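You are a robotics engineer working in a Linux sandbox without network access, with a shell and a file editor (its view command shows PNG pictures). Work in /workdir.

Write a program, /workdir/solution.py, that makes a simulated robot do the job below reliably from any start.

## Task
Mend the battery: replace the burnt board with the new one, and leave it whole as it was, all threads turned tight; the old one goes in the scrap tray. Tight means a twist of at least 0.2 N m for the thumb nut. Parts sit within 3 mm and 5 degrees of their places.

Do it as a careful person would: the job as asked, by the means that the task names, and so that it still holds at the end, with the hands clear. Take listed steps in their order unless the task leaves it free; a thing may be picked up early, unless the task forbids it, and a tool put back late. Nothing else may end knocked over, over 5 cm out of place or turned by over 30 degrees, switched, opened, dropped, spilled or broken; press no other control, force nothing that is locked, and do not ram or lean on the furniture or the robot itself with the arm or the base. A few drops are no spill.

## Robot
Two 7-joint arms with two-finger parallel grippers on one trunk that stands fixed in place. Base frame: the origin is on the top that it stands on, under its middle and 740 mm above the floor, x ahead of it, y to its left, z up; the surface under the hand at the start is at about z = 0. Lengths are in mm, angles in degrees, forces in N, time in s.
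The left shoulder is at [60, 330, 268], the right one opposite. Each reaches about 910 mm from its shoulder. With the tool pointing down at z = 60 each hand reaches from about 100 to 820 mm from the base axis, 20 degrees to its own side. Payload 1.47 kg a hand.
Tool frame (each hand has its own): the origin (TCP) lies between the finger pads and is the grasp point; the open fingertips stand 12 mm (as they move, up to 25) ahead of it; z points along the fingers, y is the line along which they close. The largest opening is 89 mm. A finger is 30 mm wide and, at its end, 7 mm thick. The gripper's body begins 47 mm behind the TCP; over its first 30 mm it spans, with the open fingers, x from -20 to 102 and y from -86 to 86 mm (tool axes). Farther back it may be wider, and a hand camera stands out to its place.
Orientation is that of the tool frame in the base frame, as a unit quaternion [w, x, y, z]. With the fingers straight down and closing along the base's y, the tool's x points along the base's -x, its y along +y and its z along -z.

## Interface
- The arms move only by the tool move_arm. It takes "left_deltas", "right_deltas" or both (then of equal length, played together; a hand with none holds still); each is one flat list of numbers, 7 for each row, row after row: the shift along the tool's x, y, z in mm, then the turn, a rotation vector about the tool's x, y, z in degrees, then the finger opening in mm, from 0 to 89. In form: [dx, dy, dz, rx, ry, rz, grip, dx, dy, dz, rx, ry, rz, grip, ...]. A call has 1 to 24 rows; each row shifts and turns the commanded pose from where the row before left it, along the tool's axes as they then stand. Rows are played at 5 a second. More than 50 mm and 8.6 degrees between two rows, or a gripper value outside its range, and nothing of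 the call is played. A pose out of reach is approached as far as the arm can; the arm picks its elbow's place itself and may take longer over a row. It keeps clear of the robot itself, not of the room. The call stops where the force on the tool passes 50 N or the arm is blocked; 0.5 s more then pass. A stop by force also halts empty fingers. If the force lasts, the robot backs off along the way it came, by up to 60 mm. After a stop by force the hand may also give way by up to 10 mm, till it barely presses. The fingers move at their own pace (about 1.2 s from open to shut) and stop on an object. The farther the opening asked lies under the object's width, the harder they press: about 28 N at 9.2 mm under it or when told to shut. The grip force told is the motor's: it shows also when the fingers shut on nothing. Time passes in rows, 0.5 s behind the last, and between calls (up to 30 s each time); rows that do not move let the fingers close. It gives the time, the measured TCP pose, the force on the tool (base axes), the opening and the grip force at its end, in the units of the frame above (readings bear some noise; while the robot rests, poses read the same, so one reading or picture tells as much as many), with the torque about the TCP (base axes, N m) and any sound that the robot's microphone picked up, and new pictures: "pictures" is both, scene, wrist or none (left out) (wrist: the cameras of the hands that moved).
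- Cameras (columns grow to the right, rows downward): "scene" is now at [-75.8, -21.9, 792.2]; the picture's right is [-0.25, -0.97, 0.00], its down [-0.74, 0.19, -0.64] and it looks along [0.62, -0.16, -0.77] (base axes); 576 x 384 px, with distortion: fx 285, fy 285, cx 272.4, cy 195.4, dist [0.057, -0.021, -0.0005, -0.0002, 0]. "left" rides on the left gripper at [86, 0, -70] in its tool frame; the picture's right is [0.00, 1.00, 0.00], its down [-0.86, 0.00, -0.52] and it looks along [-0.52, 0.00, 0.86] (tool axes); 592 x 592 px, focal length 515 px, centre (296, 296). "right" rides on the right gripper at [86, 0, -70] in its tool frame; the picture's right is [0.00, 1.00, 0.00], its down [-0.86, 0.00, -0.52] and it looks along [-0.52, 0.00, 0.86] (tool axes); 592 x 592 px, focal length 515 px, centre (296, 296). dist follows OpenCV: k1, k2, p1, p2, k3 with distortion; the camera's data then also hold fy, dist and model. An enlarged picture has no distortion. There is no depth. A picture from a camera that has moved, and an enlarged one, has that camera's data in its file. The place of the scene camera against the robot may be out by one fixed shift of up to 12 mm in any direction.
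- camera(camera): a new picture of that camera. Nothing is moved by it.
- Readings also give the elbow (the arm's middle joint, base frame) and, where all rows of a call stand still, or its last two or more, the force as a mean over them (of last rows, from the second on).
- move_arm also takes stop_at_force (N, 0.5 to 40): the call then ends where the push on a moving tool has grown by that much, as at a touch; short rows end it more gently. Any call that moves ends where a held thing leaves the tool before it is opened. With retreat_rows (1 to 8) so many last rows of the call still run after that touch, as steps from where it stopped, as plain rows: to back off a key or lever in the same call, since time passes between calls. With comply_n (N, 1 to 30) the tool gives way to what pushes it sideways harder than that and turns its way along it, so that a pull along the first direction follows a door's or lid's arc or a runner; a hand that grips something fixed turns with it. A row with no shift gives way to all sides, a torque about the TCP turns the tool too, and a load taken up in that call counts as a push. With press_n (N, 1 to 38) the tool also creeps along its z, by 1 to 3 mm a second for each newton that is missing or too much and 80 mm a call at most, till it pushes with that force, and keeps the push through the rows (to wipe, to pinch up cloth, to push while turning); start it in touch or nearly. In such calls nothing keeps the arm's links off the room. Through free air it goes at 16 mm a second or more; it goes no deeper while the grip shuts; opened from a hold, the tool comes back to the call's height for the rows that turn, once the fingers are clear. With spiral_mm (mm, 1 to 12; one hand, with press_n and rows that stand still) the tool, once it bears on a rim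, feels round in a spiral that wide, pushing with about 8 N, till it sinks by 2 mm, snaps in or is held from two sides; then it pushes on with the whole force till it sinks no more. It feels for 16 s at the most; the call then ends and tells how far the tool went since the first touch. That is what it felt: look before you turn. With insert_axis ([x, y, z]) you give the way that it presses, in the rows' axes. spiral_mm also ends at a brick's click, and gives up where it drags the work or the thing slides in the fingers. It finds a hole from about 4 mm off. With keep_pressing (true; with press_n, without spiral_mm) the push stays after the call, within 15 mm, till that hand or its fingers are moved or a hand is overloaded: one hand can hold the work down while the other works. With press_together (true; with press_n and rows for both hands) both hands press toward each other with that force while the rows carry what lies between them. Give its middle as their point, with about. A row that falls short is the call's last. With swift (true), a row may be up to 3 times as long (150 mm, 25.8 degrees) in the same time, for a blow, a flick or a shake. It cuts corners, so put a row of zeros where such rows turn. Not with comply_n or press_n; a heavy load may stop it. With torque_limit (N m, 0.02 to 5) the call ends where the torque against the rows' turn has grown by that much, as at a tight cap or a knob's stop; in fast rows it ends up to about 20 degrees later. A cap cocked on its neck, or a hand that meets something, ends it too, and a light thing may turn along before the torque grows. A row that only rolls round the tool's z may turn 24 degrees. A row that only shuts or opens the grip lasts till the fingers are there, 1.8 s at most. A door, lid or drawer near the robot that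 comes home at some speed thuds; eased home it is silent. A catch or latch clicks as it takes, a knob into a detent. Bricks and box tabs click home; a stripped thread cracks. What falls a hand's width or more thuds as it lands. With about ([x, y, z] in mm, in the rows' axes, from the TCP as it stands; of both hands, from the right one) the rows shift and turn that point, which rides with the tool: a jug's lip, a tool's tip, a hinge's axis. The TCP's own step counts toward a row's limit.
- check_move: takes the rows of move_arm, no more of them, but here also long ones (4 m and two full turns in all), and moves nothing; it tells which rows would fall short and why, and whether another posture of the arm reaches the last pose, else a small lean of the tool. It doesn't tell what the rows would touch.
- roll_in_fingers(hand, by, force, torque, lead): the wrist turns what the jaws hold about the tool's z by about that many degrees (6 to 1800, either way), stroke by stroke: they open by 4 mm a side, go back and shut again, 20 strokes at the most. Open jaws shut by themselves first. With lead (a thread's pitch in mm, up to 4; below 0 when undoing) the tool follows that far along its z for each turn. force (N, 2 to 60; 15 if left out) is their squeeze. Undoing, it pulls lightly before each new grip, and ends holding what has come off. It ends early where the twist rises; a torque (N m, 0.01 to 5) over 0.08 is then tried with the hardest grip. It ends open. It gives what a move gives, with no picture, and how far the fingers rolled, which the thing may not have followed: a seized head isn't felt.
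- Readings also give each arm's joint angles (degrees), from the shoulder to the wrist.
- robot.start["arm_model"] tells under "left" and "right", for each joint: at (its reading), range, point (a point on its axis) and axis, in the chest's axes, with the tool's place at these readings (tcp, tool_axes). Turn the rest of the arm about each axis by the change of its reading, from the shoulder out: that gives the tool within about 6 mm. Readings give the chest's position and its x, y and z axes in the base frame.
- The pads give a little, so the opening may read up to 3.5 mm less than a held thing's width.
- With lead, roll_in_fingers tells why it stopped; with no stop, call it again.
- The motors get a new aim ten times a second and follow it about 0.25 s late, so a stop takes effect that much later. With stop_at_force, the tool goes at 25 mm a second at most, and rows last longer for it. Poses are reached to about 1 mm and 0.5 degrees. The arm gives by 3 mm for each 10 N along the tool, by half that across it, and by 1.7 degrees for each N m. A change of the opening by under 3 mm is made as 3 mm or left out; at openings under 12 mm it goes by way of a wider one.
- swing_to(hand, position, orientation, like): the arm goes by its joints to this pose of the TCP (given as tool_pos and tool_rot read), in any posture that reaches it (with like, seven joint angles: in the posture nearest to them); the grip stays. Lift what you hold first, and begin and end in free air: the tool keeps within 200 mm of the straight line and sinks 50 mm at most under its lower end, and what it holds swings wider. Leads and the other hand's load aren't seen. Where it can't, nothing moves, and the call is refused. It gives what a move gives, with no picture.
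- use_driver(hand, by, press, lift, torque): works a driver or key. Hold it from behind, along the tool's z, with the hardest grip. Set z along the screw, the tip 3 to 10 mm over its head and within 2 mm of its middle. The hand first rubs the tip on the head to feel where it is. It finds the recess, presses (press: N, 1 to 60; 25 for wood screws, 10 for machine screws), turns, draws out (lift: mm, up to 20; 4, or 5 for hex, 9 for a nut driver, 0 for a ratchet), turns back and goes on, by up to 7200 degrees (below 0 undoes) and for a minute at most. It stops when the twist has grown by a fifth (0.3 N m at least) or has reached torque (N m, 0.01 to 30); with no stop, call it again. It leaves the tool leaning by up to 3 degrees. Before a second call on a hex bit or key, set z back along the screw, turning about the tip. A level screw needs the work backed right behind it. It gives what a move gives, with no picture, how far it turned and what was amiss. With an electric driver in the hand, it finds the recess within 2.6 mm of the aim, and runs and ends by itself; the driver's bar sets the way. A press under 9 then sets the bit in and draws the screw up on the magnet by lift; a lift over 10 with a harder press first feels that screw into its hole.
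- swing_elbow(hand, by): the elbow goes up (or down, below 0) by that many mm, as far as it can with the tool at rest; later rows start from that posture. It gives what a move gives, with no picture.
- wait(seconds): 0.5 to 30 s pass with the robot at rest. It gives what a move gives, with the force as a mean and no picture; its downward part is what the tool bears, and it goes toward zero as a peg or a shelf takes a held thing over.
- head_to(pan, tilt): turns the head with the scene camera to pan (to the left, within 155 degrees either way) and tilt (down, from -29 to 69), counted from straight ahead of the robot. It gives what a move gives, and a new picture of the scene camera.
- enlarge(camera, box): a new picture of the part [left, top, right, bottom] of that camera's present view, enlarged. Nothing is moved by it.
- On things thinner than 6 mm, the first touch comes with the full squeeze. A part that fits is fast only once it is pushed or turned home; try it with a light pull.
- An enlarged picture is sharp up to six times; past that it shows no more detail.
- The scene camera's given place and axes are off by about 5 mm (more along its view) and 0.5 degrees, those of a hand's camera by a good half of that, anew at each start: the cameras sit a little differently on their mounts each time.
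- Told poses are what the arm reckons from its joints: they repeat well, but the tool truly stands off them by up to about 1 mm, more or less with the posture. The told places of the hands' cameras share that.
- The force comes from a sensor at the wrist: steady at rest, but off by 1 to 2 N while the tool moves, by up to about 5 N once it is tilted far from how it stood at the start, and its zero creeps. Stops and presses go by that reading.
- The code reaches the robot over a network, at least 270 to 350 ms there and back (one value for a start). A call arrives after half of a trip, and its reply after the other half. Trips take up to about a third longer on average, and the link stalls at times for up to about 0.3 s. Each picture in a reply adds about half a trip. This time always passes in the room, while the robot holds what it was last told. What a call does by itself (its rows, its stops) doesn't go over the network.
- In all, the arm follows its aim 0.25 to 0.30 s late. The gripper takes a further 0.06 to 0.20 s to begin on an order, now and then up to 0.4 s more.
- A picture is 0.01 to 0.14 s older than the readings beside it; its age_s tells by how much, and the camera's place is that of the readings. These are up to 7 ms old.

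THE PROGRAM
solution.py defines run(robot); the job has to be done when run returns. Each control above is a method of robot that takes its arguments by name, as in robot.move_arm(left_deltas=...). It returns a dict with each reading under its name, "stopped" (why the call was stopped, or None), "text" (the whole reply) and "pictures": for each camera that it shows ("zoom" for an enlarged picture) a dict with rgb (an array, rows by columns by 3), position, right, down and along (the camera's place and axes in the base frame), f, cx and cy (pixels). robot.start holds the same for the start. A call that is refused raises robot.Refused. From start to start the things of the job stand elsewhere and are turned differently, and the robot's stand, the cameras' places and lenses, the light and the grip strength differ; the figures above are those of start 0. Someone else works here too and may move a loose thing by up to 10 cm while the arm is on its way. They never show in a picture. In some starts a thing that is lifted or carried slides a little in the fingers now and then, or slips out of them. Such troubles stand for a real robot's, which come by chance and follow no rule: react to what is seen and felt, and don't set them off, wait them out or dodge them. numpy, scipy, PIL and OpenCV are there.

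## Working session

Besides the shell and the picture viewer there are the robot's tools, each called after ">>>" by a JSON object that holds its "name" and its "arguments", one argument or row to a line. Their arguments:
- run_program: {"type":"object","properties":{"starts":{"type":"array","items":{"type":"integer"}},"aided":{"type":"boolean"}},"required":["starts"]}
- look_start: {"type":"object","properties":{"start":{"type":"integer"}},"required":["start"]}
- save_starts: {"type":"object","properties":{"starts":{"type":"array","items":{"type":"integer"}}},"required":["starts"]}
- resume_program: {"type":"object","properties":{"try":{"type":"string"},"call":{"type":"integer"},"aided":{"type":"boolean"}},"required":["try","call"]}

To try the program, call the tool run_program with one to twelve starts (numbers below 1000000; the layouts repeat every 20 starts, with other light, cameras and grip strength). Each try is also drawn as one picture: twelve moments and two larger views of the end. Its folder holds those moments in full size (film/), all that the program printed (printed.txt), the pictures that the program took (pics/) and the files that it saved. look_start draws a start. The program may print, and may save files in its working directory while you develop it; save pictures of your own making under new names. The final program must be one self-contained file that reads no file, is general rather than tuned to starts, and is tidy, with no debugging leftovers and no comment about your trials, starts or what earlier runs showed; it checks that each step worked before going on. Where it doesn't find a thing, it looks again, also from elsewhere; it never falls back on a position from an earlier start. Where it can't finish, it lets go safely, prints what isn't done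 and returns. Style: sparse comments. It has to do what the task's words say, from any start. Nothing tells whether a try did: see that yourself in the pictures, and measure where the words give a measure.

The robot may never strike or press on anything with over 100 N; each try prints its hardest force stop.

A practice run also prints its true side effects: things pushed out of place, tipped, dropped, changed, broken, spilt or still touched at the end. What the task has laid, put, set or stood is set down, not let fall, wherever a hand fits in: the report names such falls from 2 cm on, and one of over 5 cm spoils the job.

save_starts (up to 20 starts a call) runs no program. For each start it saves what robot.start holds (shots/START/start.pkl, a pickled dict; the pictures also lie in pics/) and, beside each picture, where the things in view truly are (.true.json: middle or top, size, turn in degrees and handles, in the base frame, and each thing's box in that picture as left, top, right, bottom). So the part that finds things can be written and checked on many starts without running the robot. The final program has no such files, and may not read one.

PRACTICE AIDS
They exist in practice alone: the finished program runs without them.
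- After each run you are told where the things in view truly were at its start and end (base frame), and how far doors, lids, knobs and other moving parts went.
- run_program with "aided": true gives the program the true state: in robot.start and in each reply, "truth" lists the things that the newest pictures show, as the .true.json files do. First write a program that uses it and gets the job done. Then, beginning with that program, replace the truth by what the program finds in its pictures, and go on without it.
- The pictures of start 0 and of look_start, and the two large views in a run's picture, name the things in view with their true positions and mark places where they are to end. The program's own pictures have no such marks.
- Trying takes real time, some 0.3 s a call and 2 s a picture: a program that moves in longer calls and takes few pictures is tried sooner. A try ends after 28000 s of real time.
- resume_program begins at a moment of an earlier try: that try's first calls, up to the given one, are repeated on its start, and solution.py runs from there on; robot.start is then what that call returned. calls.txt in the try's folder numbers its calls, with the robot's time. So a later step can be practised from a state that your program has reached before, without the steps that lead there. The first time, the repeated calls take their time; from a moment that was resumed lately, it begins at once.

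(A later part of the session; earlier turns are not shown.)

```bash
cd /workdir; ls dev; wc -l dev/*.py; cat dev/build.sh; cat dev/f_handle.py
```

```text
a_geom.py
b_arm.py
brief.sh
build.sh
c_view.py
d_shapes.py
e_bench.py
elbow.py
f_handle.py
fake.py
g_job.py
lib0.py
mc.py
mont.py
odd.sh
ortho.py
p1.py
p10.py
p2.py
p3.py
p4.py
p5.py
p6.py
p7.py
p8.py
p9.py
rect.py
show.sh
spy.py
sub.py
swivel.py
t_leaf.py
t_leaf2.py
t_nut.py
table.py
vt.py
x_short.py
x_tilt.py
   120 dev/a_geom.py
   187 dev/b_arm.py
   106 dev/c_view.py
   226 dev/d_shapes.py
   265 dev/e_bench.py
    24 dev/elbow.py
   404 dev/f_handle.py
    32 dev/fake.py
   337 dev/g_job.py
    82 dev/lib0.py
    34 dev/mc.py
    11 dev/mont.py
    23 dev/ortho.py
    18 dev/p1.py
    34 dev/p10.py
    18 dev/p2.py
    32 dev/p3.py
    17 dev/p4.py
    22 dev/p5.py
    43 dev/p6.py
    63 dev/p7.py
    41 dev/p8.py
    24 dev/p9.py
    20 dev/rect.py
    32 dev/spy.py
     5 dev/sub.py
    13 dev/swivel.py
    11 dev/t_leaf.py
    12 dev/t_leaf2.py
    15 dev/t_nut.py
    13 dev/table.py
    47 dev/vt.py
     4 dev/x_short.py
    32 dev/x_tilt.py
  2367 total
#!/bin/bash
# build.sh dev [extra.py] | final
cd /workdir
if [ "$1" = final ]; then cat dev/a_geom.py dev/b_arm.py dev/c_view.py dev/d_shapes.py dev/e_bench.py dev/f_handle.py dev/g_job.py | grep -v '# dbg$' > solution.py
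else cat dev/a_geom.py dev/spy.py dev/b_arm.py dev/c_view.py dev/d_shapes.py dev/e_bench.py dev/f_handle.py dev/g_job.py $2 > solution.py; fi
python3 -m py_compile solution.py && wc -l solution.py
# ---------------------------------------------------------------- handling

HOVER, LIFT = 70.0, 55.0
TRIES = 12
LEVEL, LOOSE, ASKEW = (6, 6, 0.3, 0.1, 0.1, 6), (6, 6, 4, 4, 4, 6), (10, 10, 10, 12, 12, 10)
IN_FINGERS = (4, 1, 3, 1, 5, 1)  # along and about the axes of the tool
CHANGE_COST, RELAY_COST = 1.0, 6.0
NUDGES = [np.zeros(3)] + [radius * np.array([np.cos(angle), np.sin(angle), 0]) for radius in (1.4, 2.7)
                          for angle in np.radians((0, 180, 60, 240, 120, 300))]
Way = namedtuple("Way", "cost arm grip goal goals")


def askew(thing, T, view):
    """Poses with one edge propped up that take about the same place in the view as the level pose T."""
    ray = view.camera[:3, 3] - T[:3, 3]
    for (axis, arm), angle in itertools.product(((X, thing.half[1]), (Y, thing.half[0])), (12, -12, 25, -25, 42, -42)):
        rise = arm * abs(np.sin(np.radians(angle)))
        yield pose(ray * rise / ray[2]) @ T @ pose(turn=axis * angle)


class Handler:
    """Finds, takes, carries and sets down the loose things."""

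    def __init__(self, robot):
        self.robot = robot
        self.arms = [Arm(robot, "left"), Arm(robot, "right")]
        self.bench = Bench(self.arms)
        self.workers, self.active = self.arms, None
        self.pack_by_arm = {}  # each arm reckons the pack's place a little differently

    # ---- moving

    def travel(self, arm, goal, onward=()):
        """Go to a pose from which the arm can also follow the onward stations. Returns whether it went."""
        arm.lift_elbow()
        routes = self.bench.routes(arm, arm.aim, arm.present_roll(), goal, arm.held, arm.grip)
        for stations in itertools.islice(routes, 0, 8, 2):
            if arm.can_follow(stations + list(onward)):
                arm.follow(stations)
                return True
        return False

    def use(self, arm):
        """Take the other arm out of this one's way."""
        if arm is self.active:
            return
        for idle in self.workers:
            if idle is not arm:
                self.park(idle)
        self.active = arm
        self.bench.pack.pose = self.pack_by_arm.get(arm, self.bench.pack.pose)

    def park(self, arm):
        for bearing in (50, 30, 10, -15, -40):
            place = apply(flat(*arm.shoulder, arm.sign * bearing), (250, 0, 310))
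            if self.travel(arm, arm.posed(place, np.clip(arm.present_roll(), -140, 140))):
                arm.lift_elbow()
                return
        raise Trouble(f"the {arm.side} arm can't be taken out of the way")

    # ---- looking

    def overview(self, point):
        x, y = point[:2]
        reply = self.robot.head_to(pan=float(np.degrees(np.arctan2(y, x + 90))),
                                   tilt=float(min(68, np.degrees(np.arctan2(780, np.hypot(x + 90, y))))))
        return View(reply["pictures"]["scene"])

    def look_round(self, arm):
        """Pictures to all sides from above where the hand is."""
        arm.follow([at_height(arm.aim, max(arm.aim[2, 3], 370))])
        p, views = arm.aim[:3, 3], []
        for roll in np.array((135, 45, -45, -135)) * np.sign(arm.present_roll() or 1):
            stations = arm.sweep(arm.aim, arm.present_roll(), arm.posed(p, roll), 0)
            if arm.can_follow(stations):
                arm.follow(stations)
                views.append(self.past_load(arm, arm.look()))
        return views

    def past_load(self, arm, view):
        return view.behind(apply(arm.held.pose, arm.held.hull)) if arm.held else view

    def sightings(self, thing, view, radius, levels):
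        """What may be the thing near its last place in a hand camera's view, as (quality, pose, lie)."""
        bench, found, places = self.bench, [], []
        view = bench.unmistakable(thing, view)
        clear = view.under(apply(bench.pack.pose, PACK_ROOF), apply(bench.pack.pose, BAY_MOUTH))

        def measure(lie, start, play, doubt):
            T, agree = fit(lie.shape, [clear], start, play, (16, 10, 6, 4, 3))
            log("   sight", thing.name, [l is lie for l in thing.lies].index(True), show(start), show(T), "%.2f %.2f" % (agree, likeness(lie.shape, [view], T)))  # dbg
            if apply(T, thing.hull)[:, 2].min() > -3:
                found.append((agree - doubt - 1.5 * max(0, 0.55 - likeness(lie.shape, [view], T)), T, lie))

        for z in levels:
            rough, like = search(thing.lies[0].shape, [view], thing.pose[:2, 3], radius, z, max(2.5, radius / 60),
                                 partial(bench.has_level, z))
            if like > 0.25 and bench.has_level(z, rough[:3, 3]):
                places.append(rough)
        for rough, lie in itertools.product(places, thing.lies):
            if len(thing.lies) > 1:
                rough, _ = search(lie.shape, [view], rough[:2, 3], 14, rough[2, 3], 1.0)
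            measure(lie, rough, LEVEL, 0)
            measure(lie, rough, LOOSE, 0.15)
        if thing in bench.plates:
            if tilt_of(thing.pose) > 4:
                measure(thing.lie, thing.pose, LOOSE, 0)
            if not any(quality > 0.84 for quality, _, _ in found):
                for start in [T for rough in places for T in askew(thing, rough, view)]:
                    measure(thing.lie, start, ASKEW, 0.1)
        return found

    def accept(self, thing, sightings, least=0.55):
        quality, T, lie = max(sightings, key=itemgetter(0), default=(0, None, None))
        log("   seen", thing.name, "%.2f" % quality, T is not None and show(T), [l is lie for l in thing.lies + (lie,)].index(True))  # dbg
        if quality > least:
            thing.adopt(T, lie)
        return quality > least

    def sight(self, thing, view):
        """Measure a thing that is about where it was. Returns whether it was seen."""
        return self.accept(thing, self.sightings(thing, view, 45, [self.bench.level_under(thing)]))

    def spot(self, thing, views, least=0.55):
        """Place a thing roughly, anywhere on the bench. Returns whether it was seen."""
        views = [self.bench.unmistakable(thing, view) for view in views]
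        shape, step = thing.lies[0].shape, min(8.0, max(4.0, thing.half[1] / 6))
        within, yaws = partial(self.bench.could_hold, thing), self.bench.likely_yaws(thing)
        T, like = max((search(shape, some, (420, 0), 640, 0.0, step, within, yaws)
                       for some in [views] + [[view] for view in views[:-1] if shape.rims]), key=itemgetter(1))
        log("   spot", thing.name, "%.2f" % like, show(T))  # dbg
        if like > least:
            thing.adopt(T)
        return like > least

    def seek(self, thing):
        """Look for a thing from above its last place. Returns whether it was seen."""
        arm, found, levels = self.active, [], self.bench.levels(thing)
        for z, turn in ((240, 0), (240, 120), (240, -120), (380, 0), (380, 120)):
            roll = np.clip(wrap(arm.present_roll() + turn), -140, 140)
            if self.travel(arm, arm.posed([*thing.pose[:2, 3], z], roll)) or not turn:
                found += self.sightings(thing, self.past_load(arm, arm.look()), 220, levels)
                if self.accept(thing, found, 0.75):
                    return True
        return self.accept(thing, found)

    def find(self, thing):
        """Look for a thing that has been moved or has fallen: from above, then from everywhere."""
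        arm = self.active
        arm.follow([raised(arm.aim, 40)])
        if not arm.held:
            arm.opening = WIDE
        if self.seek(thing):
            return
        views = [self.overview(thing.pose[:3, 3])]
        if not (self.spot(thing, views, 0.45) and self.seek(thing)):
            views = [view for worker in self.workers for view in self.look_round(worker)] + views
            if not self.spot(thing, views, 0.45):
                raise Missing(thing)
            self.seek(thing)

    def check_pack(self, view, shape=PACK):
        T, agree = fit(shape, [view], self.bench.pack.pose, (0.7, 0.7, 0.2, 0.05, 0.05, 0.3), (7, 4, 3))
        log("   pack", show(T), "%.2f" % agree)  # dbg
        if agree > 0.6:
            self.adopt_pack(view.arm, T)

    def adopt_pack(self, arm, T):
        self.bench.pack.pose = self.pack_by_arm[arm] = flat(*T[:2, 3], 0, yaw_of(T))

    def check_grip(self, arm, view):
        """Measure how the held thing sits in the fingers."""
        thing, view = arm.held, copy.copy(view)
        if thing.fallen:
            return
        view.gap = max(view.gap, 2 * thing.half[1] + 10) if not thing.shape.symmetry else view.gap
        frame = flat(0, 0, 0, yaw_of(arm.grip.pose))
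        shape, found = turned(thing.lie.held_shape, inv(frame)), []
        for slide in ((0, 0, 0), (4, 0, 0), (-4, 0, 0), (0, 0, -4), (0, -8, 0), (0, 8, 0)):
            start = arm.tool @ pose((slide[0], 0, -slide[2])) @ inv(arm.grip.pose) @ frame @ pose(turn=(0, slide[1], 0))
            found.append(fit(shape, [view], start, IN_FINGERS, (16, 10, 6, 4, 3)))
            if found[-1][1] > 0.82:
                break
        T, agree = max(found, key=lambda f: f[1])
        log("   in hand", thing.name, (inv(frame) @ arm.grip.pose @ inv(arm.tool) @ T)[:3, 3], turn_of(inv(frame) @ arm.grip.pose @ inv(arm.tool) @ T), "%.2f" % agree, len(found), show(T @ inv(frame)))  # dbg
        if agree > 0.5:
            thing.pose = T @ inv(frame)
            arm.grip = arm.grip._replace(pose=inv(thing.pose) @ arm.tool)

    # ---- planning

    def effort(self, arm, thing, grip, place):
        T = place @ grip.pose
        strain = self.bench.strain(arm, T, thing, grip.opening)
        return strain if np.isinf(strain) else max(strain, self.bench.strain(arm, backed(T, HOVER), thing))

    def ranked(self, arm, thing, grip, goals, keep):
        """The goals that are easiest with this grip, as (cost, goal)."""
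        best = []
        for goal in sorted(goals, key=by_cost):
            if len(best) == keep and goal.cost >= best[-1][0]:
                break
            cost = goal.cost + self.effort(arm, thing, grip, goal.pose)
            if np.isfinite(cost):
                best = sorted(best + [(cost, goal)], key=by_cost)[:keep]
        return best

    def change_cost(self, arm):
        return 0.0 if arm is self.active else CHANGE_COST

    def holds(self, thing, grips, in_pack):
        return [(grip.cost + self.change_cost(arm), arm, grip)
                for arm in (thing.fitters if in_pack else self.workers) for grip in grips]

    def ways(self, thing, grips, goals):
        pack, ways = self.bench.pack, []
        in_pack = pack.distance(thing.pose[:3, 3]) < 0 or any(goal.base is pack for goal in goals)
        for cost, arm, grip in self.holds(thing, grips, in_pack):
            cost += self.effort(arm, thing, grip, thing.pose)
            if np.isfinite(cost):
                cost += self.bench.cramp(thing, grip)
                ways += [Way(cost + more, arm, grip, goal, goals)
                         for more, goal in self.ranked(arm, thing, grip.release, goals, 2)]
        return sorted(ways, key=by_cost)

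    def handy(self, thing, spot):
        """Whether the thing, once upright at this spot, is easy to take again."""
        return any(self.effort(arm, thing, grip, spot.pose) < 1
                   for arm in self.workers for grip in thing.lies[0].grips[::3])

    def stopovers(self, thing, grips, goals):
        """Spots on the mat from which one of these grips brings the thing to one of the goals."""
        holds = self.holds(thing, grips, any(goal.base is self.bench.pack for goal in goals))
        ends = sorted(((cost + more, arm, grip) for cost, arm, grip in holds
                       for more, _ in self.ranked(arm, thing, grip.release, goals, 1)), key=by_cost)[:4]
        spots = [spot._replace(cost=spot.cost + RELAY_COST + min(
            (cost + self.effort(arm, thing, grip, spot.pose) for cost, arm, grip in ends), default=np.inf))
            for spot in self.bench.spots(thing)]
        return sorted((spot for spot in spots if np.isfinite(spot.cost)), key=by_cost)[:150]

    def choices(self, thing, goals):
        """The ways to try in turn: the easy direct ones, then the others and those with a stopover."""
        grips = thing.lie.grips
        if thing.fallen:
            goals = [spot for spot in self.bench.spots(thing, 800) if self.handy(thing, spot)]
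        ways = self.ways(thing, grips, goals)
        easy = [way for way in ways if way.cost < RELAY_COST + 2]
        yield easy
        relays = self.ways(thing, thing.lie.spare_grips or grips, self.stopovers(thing, grips, goals))
        yield sorted(ways[len(easy):] + relays, key=by_cost)

    def approach(self, thing, goals):
        """Choose a way that the arm can follow to its end, and go above the thing."""
        for ways in self.choices(thing, goals):
            for arm in dict.fromkeys(way.arm for way in ways):
                for way in [way for way in ways if way.arm is arm][:20]:
                    if self.start_on(thing, way):
                        return way
        raise Trouble(f"no hand can bring the {thing.name} to its place")

    def start_on(self, thing, way):
        arm, first, last = way.arm, thing.pose @ way.grip.pose, way.goal.pose @ way.grip.release.pose
        carried = next(self.bench.routes(arm, raised(first, LIFT), arm.roll(first), backed(last, HOVER),
                                         thing, way.grip), None)
        log("   way", thing.name, arm.side, "%.1f" % way.cost, "grip %.0f/%.0f" % (yaw_of(way.grip.pose), tilt_of(way.grip.pose) * np.sign(way.grip.pose[2, 0])), show(way.goal.pose), "rolls %.0f %.0f stretch %.0f %.0f" % (arm.roll(first), arm.roll(last), arm.stretch(first), arm.stretch(last)), "z", carried and int(carried[1][2, 3]))  # dbg
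        if carried is None:
            return False
        self.use(arm)
        arm.opening = AJAR
        return self.travel(arm, backed(first, HOVER), [first] + carried + [last])

    # ---- taking and setting down

    def take(self, thing, goals):
        for _ in range(TRIES):
            way = self.approach(thing, goals)
            arm, grip, expected, lie = way.arm, way.grip, thing.pose, thing.lie
            if not self.sight(thing, arm.look()):
                raise Missing(thing)
            shift, turn = apart(expected, thing.pose)
            if shift < 15 and turn < 8 and thing.lie is lie:
                break
        else:
            raise Missing(thing)
        T = thing.pose @ grip.pose
        arm.opening = grip.opening
        arm.settle(backed(T, 36))
        T = backed(arm.aim, -36)
        blocked = arm.feel(T, 4, 8)
        if not blocked:
            arm.fingers(max(0, grip.width - 12))
        if blocked or abs(arm.gap - grip.width) > 2.5:
            arm.fingers(grip.opening)
            arm.follow([backed(arm.aim, HOVER)])
            thing.failures.append(T)
            raise Missing(thing)
        arm.held, arm.grip = thing, grip
        if arm.feel(raised(T, 20), 4, 12):
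            arm.feel(T)
            self.let_go(arm)
            thing.failures.append(T)
            raise Missing(thing)
        arm.follow([raised(T, LIFT)])
        arm.grip = grip.release
        return way

    def let_go(self, arm):
        arm.held = None
        arm.fingers(arm.grip.opening)
        arm.follow([backed(arm.aim, HOVER)])

    def bring_over(self, arm, goals):
        """Carry the held thing above the easiest goal, and measure both there."""
        thing, bench = arm.held, self.bench
        for _ in range(TRIES):
            for _, goal in self.ranked(arm, thing, arm.grip, goals, 12):
                T = goal.pose @ arm.grip.pose
                if self.travel(arm, backed(T, HOVER), [T]):
                    break
            else:
                return None
            view, expected = arm.look(), goal.pose
            self.check_grip(arm, view)
            view = self.past_load(arm, view)
            if goal.base is bench.pack:
                self.check_pack(view, OPEN_PACK if thing is bench.new else PACK)
            elif goal.base and not self.sight(goal.base, view):
                self.find(goal.base)
                continue
            elif not goal.base and bench.occupied(thing, goal.pose, view):
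                log("   OCCUPIED", show(goal.pose))  # dbg
                goals = [other for other in goals if apart(other.pose, goal.pose)[0] > 50]
                continue
            if apart(expected, goal.pose)[0] < 10:
                return goal
        return None

    def put(self, arm, goals):
        """Set the held thing down at a goal. Returns whether it is seen to lie there."""
        thing, goal = arm.held, self.bring_over(arm, goals)
        if goal is None:
            return False
        exact = goal.base is self.bench.pack
        for shift in NUDGES[:1] + NUDGES[:7 if exact else 1]:
            T = goal.pose @ pose(shift) @ arm.grip.pose
            gap = 30 if goal.base else 15
            arm.settle(raised(T, gap))
            arm.feel(raised(arm.aim, -gap - 3))
            height = thing.pose[2, 3] - goal.pose[2, 3]
            log("   put", thing.name, shift, "height %.2f" % height)  # dbg
            if height < (2.0 if exact else 10.0):
                break
            arm.follow([raised(T, 30)])
            self.check_grip(arm, arm.look())
        else:
            arm.follow([raised(arm.aim, 40)])
            self.bench.block(goal.pose)
            return False
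        self.let_go(arm)
        if thing.fallen:
            self.find(thing)
            return False
        arm.fingers(AJAR)
        view = arm.look()
        if not self.sight(thing, view):
            raise Missing(thing)
        if exact:
            self.check_pack(view, OPEN_PACK if thing is self.bench.new else PACK)
        elif goal.base and not self.sight(goal.base, view):
            self.find(goal.base)
        shift, turn = apart(goal.pose, thing.pose)
        return shift < 2.2 and turn < 2.5 if exact else shift < 15 or not goal.base

    def carry(self, thing, goals=None, setter=None):
        """Bring a thing to one of the goals, or else aside, whatever happens to it on the way.

        A nut that lands on its stud is left there, as the thread may hold it.
        """
        for _ in range(TRIES):
            arm = next((arm for arm in self.arms if arm.held is thing), None)
            if not arm and (self.bench.on_stud(thing) or not goals and self.bench.lies_aside(thing)):
                return
            try:
                targets = final = goals or self.bench.spots(thing)
                if not arm:
                    way = self.take(thing, final)
                    arm, targets = way.arm, way.goals
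                if targets is not final:
                    self.put(arm, targets)
                elif (setter or self.put)(arm, targets):
                    return
                if arm.held and goals:
                    self.put(arm, self.bench.spots(thing))
            except Missing as missing:
                log("   MISSING", missing.thing.name)  # dbg
                self.find(missing.thing)
            except Bump:
                log("   BUMP")  # dbg
                self.bench.headroom += 25
                if self.bench.headroom > 80:
                    raise
        raise Trouble(f"the {thing.name} doesn't stay in the fingers or doesn't go to its place")
```

```bash
cd /workdir; cat dev/g_job.py
```

```text
# ---------------------------------------------------------------- the job

NUT_GRIP_Z = HATCH_TOP + 2.5 + TIP
NUT_WIDTH, NUT_OPEN, NUT_SHUT = NUT_GRIPS[0].width, NUT_GRIPS[0].opening, 13.0
THREAD_START = 78.0  # height of a nut that has sunk onto its stud
PITCH = 1.0
FEWEST_TURNS = 4.5  # a nut that stops sooner is jammed
FREE, TIGHT = 0.12, 0.22  # twists in N m
DO_UP, UNDO = 1, -1
STROKES = ((-120, 10), (-150, 10), (-90, 10), (-95, 8), (-150, 8), (-45, 8), (-70, 6), (-145, 6), (0, 6))  # roll, rows
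TRAY_ROOM = (69, 44)
ELBOW_ROOM = 250.0  # an arm that stands nearer to the bench's frame is only tucked away


class Job(Handler):
    def __init__(self, robot):
        super().__init__(robot)
        self.seat = flat(BAY_X, 0, BOARD_SEAT, 0)
        self.lid = flat(BAY_X, 0, PACK_TOP, 0)
        self.rolls = None  # the wrist's stroke at the stud in hand

    def steps(self):
        bench = self.bench
        nuts = bench.studs.items()
        return [
            ("find the things", self.survey),
            ("measure the pack", self.measure_pack),
            *[("take off a thumb nut", partial(self.remove_nut, *nut)) for nut in nuts],
            ("take off the hatch", partial(self.carry, bench.hatch)),
            ("put the burnt board in the scrap tray", partial(self.carry, bench.old, self.scrap_goals())),
            ("fit the new board", partial(self.carry, bench.new, [Goal(0, bench.pack, self.seat)])),
            ("fit the hatch", partial(self.carry, bench.hatch, [Goal(0, bench.pack, self.lid)])),
            *[("screw a thumb nut on tight", partial(self.fit_nut, *nut)) for nut in nuts],
            ("check the closed pack", self.inspect),
        ]

    def scrap_goals(self):
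        goals = []
        for x, y, yaw in itertools.product((0, -15, 15), (0, -10, 10), range(0, 360, 10)):
            place = flat(x, y, TRAY_FLOOR, yaw)
            spare = (TRAY_ROOM - abs(apply(place, self.bench.old.hull)[:, :2])).min()
            if spare >= 0:
                goals.append(Goal((18 - spare) / 10, self.bench.tray, place))
        return goals

    def survey(self):
        bench, start = self.bench, self.robot.start["pictures"]
        views = [View(start[arm.side], arm) for arm in self.arms] + [View(start["scene"]), self.overview((380, 0))]
        self.search_bench([bench.pack], views)
        self.workers = [arm for arm in self.arms if bench.to_back(arm.shoulder) > ELBOW_ROOM] or self.arms
        log("   back", bench.back, [arm.side for arm in self.workers])  # dbg
        for arm in self.arms:
            if arm not in self.workers:
                arm.tuck()
                views.append(self.overview((450, 100 * arm.sign)))
        self.search_bench([bench.leaflet, bench.tray, bench.new], views)
        self.lay_out_pack()

    def search_bench(self, things, views):
        """Place the things roughly, and add views from elsewhere as long as one is missing."""
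        for arm, least in ((None, 0.65), (self.workers[0], 0.6), (self.workers[-1], 0.4)):
            if arm:
                views += self.look_round(arm) + [self.overview((380, 150 * arm.sign))]
            things = [thing for thing in things if not self.spot(thing, views, least)]
            if self.bench.pack.pose is not None:
                self.bench.map(views)
            if not things:
                return
        raise Missing(things[0])

    def lay_out_pack(self):
        bench = self.bench
        bench.hatch.pose, bench.old.pose = bench.pack.pose @ self.lid, bench.pack.pose @ self.seat
        for nut, x in bench.studs.items():
            nut.pose = bench.pack.pose @ flat(x, 0, HATCH_TOP, 0)

    def measure_pack(self):
        """Measure the pack with each arm. What its rough place was out by also corrects its neighbours."""
        bench, rough = self.bench, self.bench.pack.pose[:3, 3]
        arms = sorted(self.workers, key=lambda arm: -sum(self.stud_strain(arm, x) for x in STUDS_X))
        fitters = [arm for arm in arms if self.calibrate(arm)]
        if not fitters:
            raise Trouble("the pack can't be measured")
        for thing in bench.things:
            thing.fitters = fitters
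        for thing in (bench.tray, bench.leaflet):
            thing.pose = pose(bench.pack.pose[:3, 3] - rough) @ thing.pose

    def calibrate(self, arm):
        """Find the pack's pose and the hand camera's true mounting from views all round."""
        pack, views = self.bench.pack, []
        self.use(arm)
        arm.opening = WIDE
        side = np.sign(arm.present_roll() or 1)
        for x, z, roll in ((10, 240, 110), (-50, 180, 105), (110, 180, 35), (-30, 180, -35), (90, 180, -105),
                           (30, 220, -70), (30, 220, 0), (30, 220, 70)):
            if len(views) < 5 and self.travel(arm, arm.posed(apply(pack.pose, (x, 0, z)), roll * side)):
                views.append(arm.look())
        if len(views) < 4:
            return False
        T, _ = search(CLOSED_PACK, views[:1], pack.pose[:2, 3], 60, 0.0, 2.5)
        T, _ = fit(CLOSED_PACK, views[:1], T, (8, 8, 4, 1, 1, 3), (16, 10, 6))
        T, agree = fit(CLOSED_PACK, views, flat(*T[:2, 3], 0, yaw_of(T)), (8, 8, 0.3, 0.05, 0.05, 3),
                       (30, 20, 12, 7, 4, 3), (4, 4, 4, 0.7, 0.7, 0.7))
        log("   calibrated", arm.side, show(T), "%.2f" % agree, arm.mount[:3, 3], turn_of(arm.mount))  # dbg
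        if agree < 0.6:
            arm.mount = np.eye(4)
            return False
        self.adopt_pack(arm, T)
        self.lay_out_pack()
        self.bench.map(views)
        return True

    # ---- thumb nuts

    def over_stud(self, arm, x, z, roll):
        return arm.posed(apply(self.bench.pack.pose, (x, 0, z)), roll)

    def wound(self, arm, x, z, roll):
        """Rows over a stud from the wrist's present roll to this one."""
        return [self.over_stud(arm, x, z, r) for r in np.linspace(arm.present_roll(), roll, len(self.rolls))]

    def stud_strain(self, arm, x):
        return min(20, self.bench.strain(arm, self.over_stud(arm, x, NUT_GRIP_Z, 0)))

    def choose_stroke(self, arm, x, way):
        """Go above a stud, to the start of the widest stroke that the wrist can make. Returns whether it has one."""
        for low, rows in STROKES:
            rolls = low + ROLL_STEP * np.arange(rows + 1)
            stroke = [self.over_stud(arm, x, NUT_GRIP_Z, roll) for roll in rolls[::way]]
            above = [raised(T, HOVER + THREAD_START - HATCH_TOP) for T in stroke]
            if (min(self.bench.room(apply(T, hand(AJAR)), arm.held) for T in stroke) > 15
                    and self.travel(arm, above[0], stroke) and arm.can_follow(above)):
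                self.rolls = rolls
                return True
        return False

    def straddle(self, nut, x, z):
        """Bring the open fingers of the arm that suits it down round a nut on its stud."""
        for arm in sorted(nut.fitters, key=lambda arm: self.stud_strain(arm, x) + self.change_cost(arm)):
            self.use(arm)
            arm.opening = AJAR
            if self.choose_stroke(arm, x, UNDO):
                break
        else:
            raise Trouble("there is no room to turn a thumb nut")
        nut.fitters = [arm]
        self.check_pack(arm.look(), PACK._replace(rims=PACK.rims + shifted(NUT.rims, (x, 0, nut.pose[2, 3]))))
        arm.opening = NUT_OPEN
        arm.follow([self.over_stud(arm, x, z + 22, self.rolls[-1])])
        if arm.feel(raised(arm.aim, -22), 4, 8):
            raise Missing(nut)
        return arm

    def check_nut(self, arm, nut):
        if abs(arm.gap - NUT_WIDTH) > 2.5:
            arm.fingers(NUT_OPEN)
            raise Missing(nut)

    def inch(self, arm, nut, x, first, last):
        """Turn a seated nut in small steps with the hardest grip, and give the twist after each."""
        arm.fingers(NUT_OPEN)
        arm.follow([self.over_stud(arm, x, NUT_GRIP_Z, first)])
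        zero, way = arm.twist, np.sign(last - first)
        arm.fingers(0.0)
        self.check_nut(arm, nut)
        for roll in np.arange(first, last, 4 * way)[1:]:
            arm.play([self.over_stud(arm, x, NUT_GRIP_Z, roll)])
            yield way * (arm.twist - zero)

    def loosen(self, arm, nut, x):
        """Work a nut back until it runs free for longer than the fingers take to slip from rib to rib."""
        for _ in range(24):
            twists = []
            for twist in self.inch(arm, nut, x, self.rolls[-1], self.rolls[0]):
                twists.append(twist)
                if len(twists) > 8 and max(twists[-8:]) < FREE:
                    log("   loose", np.array(twists))  # dbg
                    return
        raise Trouble("a thumb nut doesn't come loose")

    def unscrew(self, nut, x):
        """Turn a nut back stroke by stroke, until a light pull lifts it off."""
        arm = self.straddle(nut, x, NUT_GRIP_Z)
        lead, zero, z = PITCH * np.ptp(self.rolls) / 360, arm.force[2], NUT_GRIP_Z
        self.loosen(arm, nut, x)
        for _ in range(int(9 * PITCH / lead)):
            back = self.wound(arm, x, z, self.rolls[-1])
            stroke = [self.over_stud(arm, x, z, roll) for roll in self.rolls[::UNDO]]
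            openings = [arm.opening] + [NUT_OPEN] * len(back) + [NUT_SHUT] * (len(stroke) + 1)
            if arm.play(back[:1] + back + stroke + [raised(stroke[-1], 2.6)], openings):
                break
            self.check_nut(arm, nut)
            z = min(z + lead, NUT_GRIP_Z + 6.5)
            if arm.force[2] - zero > -2.5 and not arm.feel(raised(arm.aim, 8), 2, 5):
                arm.held, arm.grip = nut, NUT_GRIPS[0]
                arm.follow([raised(arm.aim, 40)])
                return
        arm.fingers(NUT_OPEN)
        raise Missing(nut)

    def remove_nut(self, nut, x):
        for _ in range(5):
            try:
                self.unscrew(nut, x)
            except Missing:
                self.find(nut)
            self.carry(nut)
            if not self.bench.on_stud(nut):
                return
        raise Trouble("a thumb nut can't be taken off")

    def fit_nut(self, nut, x):
        goals = [Goal(0, self.bench.pack, flat(x, 0, THREAD_START, yaw)) for yaw in range(0, 360, 30)]
        for _ in range(5):
            self.carry(nut, goals, partial(self.start_thread, x))
            try:
                arm = self.active if self.active.held else self.straddle(nut, x, NUT_GRIP_Z + 5)
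                seated = self.screw_down(arm, nut, x)
                if seated:
                    self.tighten(arm, nut, x)
                arm.fingers(NUT_OPEN)
                arm.follow([raised(arm.aim, HOVER)])
                nut.pose = self.bench.pack.pose @ flat(x, 0, HATCH_TOP if seated else THREAD_START, 0)
                if seated:
                    return
                self.unscrew(nut, x)
            except Missing:
                self.find(nut)
        raise Trouble("a thumb nut doesn't go down its thread")

    def start_thread(self, x, arm, _):
        """Set the held nut on its stud and turn it until the thread holds it."""
        nut, pack = arm.held, self.bench.pack
        if not self.choose_stroke(arm, x, DO_UP):
            return False
        yaw = yaw_of(arm.aim) - yaw_of(arm.grip.pose) - yaw_of(pack.pose)
        goal = self.bring_over(arm, [Goal(0, pack, flat(x, 0, THREAD_START, yaw))])
        if goal is None:
            return False
        for count, shift in enumerate(NUDGES[:1] + NUDGES):
            place = goal.pose @ pose(apply(flat(0, 0, 0, yaw_of(arm.grip.pose)), shift))
            arm.follow([raised(place @ arm.grip.pose, 9)])
            if count < 2 or count % 3 == 0:
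                self.check_grip(arm, arm.look())
            arm.settle(raised(place @ arm.grip.pose, 7))
            zero = arm.force[2]
            arm.feel(raised(arm.aim, -9), 1.0)
            log("   nut", shift, "height %.2f" % nut.pose[2, 3])  # dbg
            if nut.pose[2, 3] < STUD_TOP - 0.4 and self.first_turn(arm, zero):
                return True
        arm.follow([raised(arm.aim, 50)])
        return False

    def first_turn(self, arm, zero):
        """One stroke from the start of the thread, undone again unless a light pull shows that it holds."""
        place = raised(arm.aim, -0.8) @ inv(arm.grip.pose)
        turns, first = np.arange(0, np.ptp(self.rolls), 8.2), arm.present_roll()
        helix = [place @ flat(0, 0, -PITCH * turn / 360, -turn) @ arm.grip.pose for turn in turns]
        if not arm.play(helix, torque_limit=0.15):
            arm.play([raised(helix[-1], 3.4)] * 3)
            holds = arm.force[2] - zero < -2.5
            arm.play(helix[-1:])
            if holds:
                return True
        arm.play(helix[:np.searchsorted(turns, arm.present_roll() - first) + 1][::-1])
        return False

    def screw_down(self, arm, nut, x):
        """Turn a nut from the start of its thread until it stops. Returns whether it went all the way."""
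        rolls, turns, stops = self.rolls, 0, 0
        if arm.held:
            arm.held, turns = None, np.ptp(rolls) / 360
            arm.fingers(NUT_OPEN)
            arm.follow([self.over_stud(arm, x, NUT_GRIP_Z + 4.5, rolls[-1])])
        while turns < 10 and stops < (1 if turns > FEWEST_TURNS else 3):
            z = NUT_GRIP_Z + max(0, 5.2 - PITCH * turns)
            back = self.wound(arm, x, z, rolls[0])
            arm.play(back + back[-1:], [NUT_OPEN] * len(back) + [NUT_SHUT])
            self.check_nut(arm, nut)
            stopped = arm.play([self.over_stud(arm, x, z, roll) for roll in rolls[1:]], torque_limit=0.15)
            stops = stops + 1 if stopped else 0
            turns += (arm.present_roll() - rolls[0]) / 360
        log("   turns %.2f" % turns)  # dbg
        return stops > 0 and turns > FEWEST_TURNS

    def tighten(self, arm, nut, x):
        """Turn on until the wrist feels the twist that is asked, with some to spare."""
        for attempt in range(6):
            first = np.clip(arm.present_roll() - 20, self.rolls[0], self.rolls[-1] - 60)
            twists = list(self.inch(arm, nut, x, first, first + 58))
            log("   twists", np.array(twists))  # dbg
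            if max(twists) >= TIGHT + 0.02 * max(0, 2 - attempt):
                return
        raise Trouble("a thumb nut doesn't get tight")

    def inspect(self):
        arm, pack = self.active, self.bench.pack
        arm.opening = WIDE
        if self.travel(arm, arm.posed(apply(pack.pose, (BAY_X, 0, 240)), np.clip(arm.present_roll(), -110, 110))):
            view = arm.look()
            _, agree = fit(CLOSED_PACK, [view], pack.pose, LEVEL)
            log("   closed", "%.2f" % agree)  # dbg
            if agree < 0.5 or not all(self.sight(nut, view) and self.bench.on_stud(nut) for nut in self.bench.nuts):
                raise Trouble("the pack doesn't look whole")

    def withdraw(self):
        """Set down whatever is held and take the hands clear."""
        for arm in self.workers:
            with contextlib.suppress(Trouble, self.robot.Refused):
                if arm.held:
                    self.put(arm, self.bench.spots(arm.held))
            with contextlib.suppress(Trouble, self.robot.Refused):
                if arm.held:
                    arm.feel(at_height(arm.aim, 20), 3)
                    self.let_go(arm)
            with contextlib.suppress(Trouble, self.robot.Refused):
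                if not arm.held and arm.aim[2, 3] < 250:
                    arm.fingers(min(arm.gap + 7, WIDE))
                    arm.follow([at_height(arm.aim, 250)])


def run(robot):
    robot = Spy(robot)  # dbg
    job = Job(robot)
    steps = job.steps()
    for done, (name, step) in enumerate(steps):
        log("==", name)  # dbg
        try:
            step()
        except Exception as trouble:
            log(traceback.format_exc())  # dbg
            print(f"Stopped: {trouble}. Not done: " + "; ".join(name for name, _ in steps[done:]) + ".")
            break
    else:
        print("The new board is in, the pack is closed with both nuts tight, and the burnt board is in the tray.")
    job.withdraw()
```

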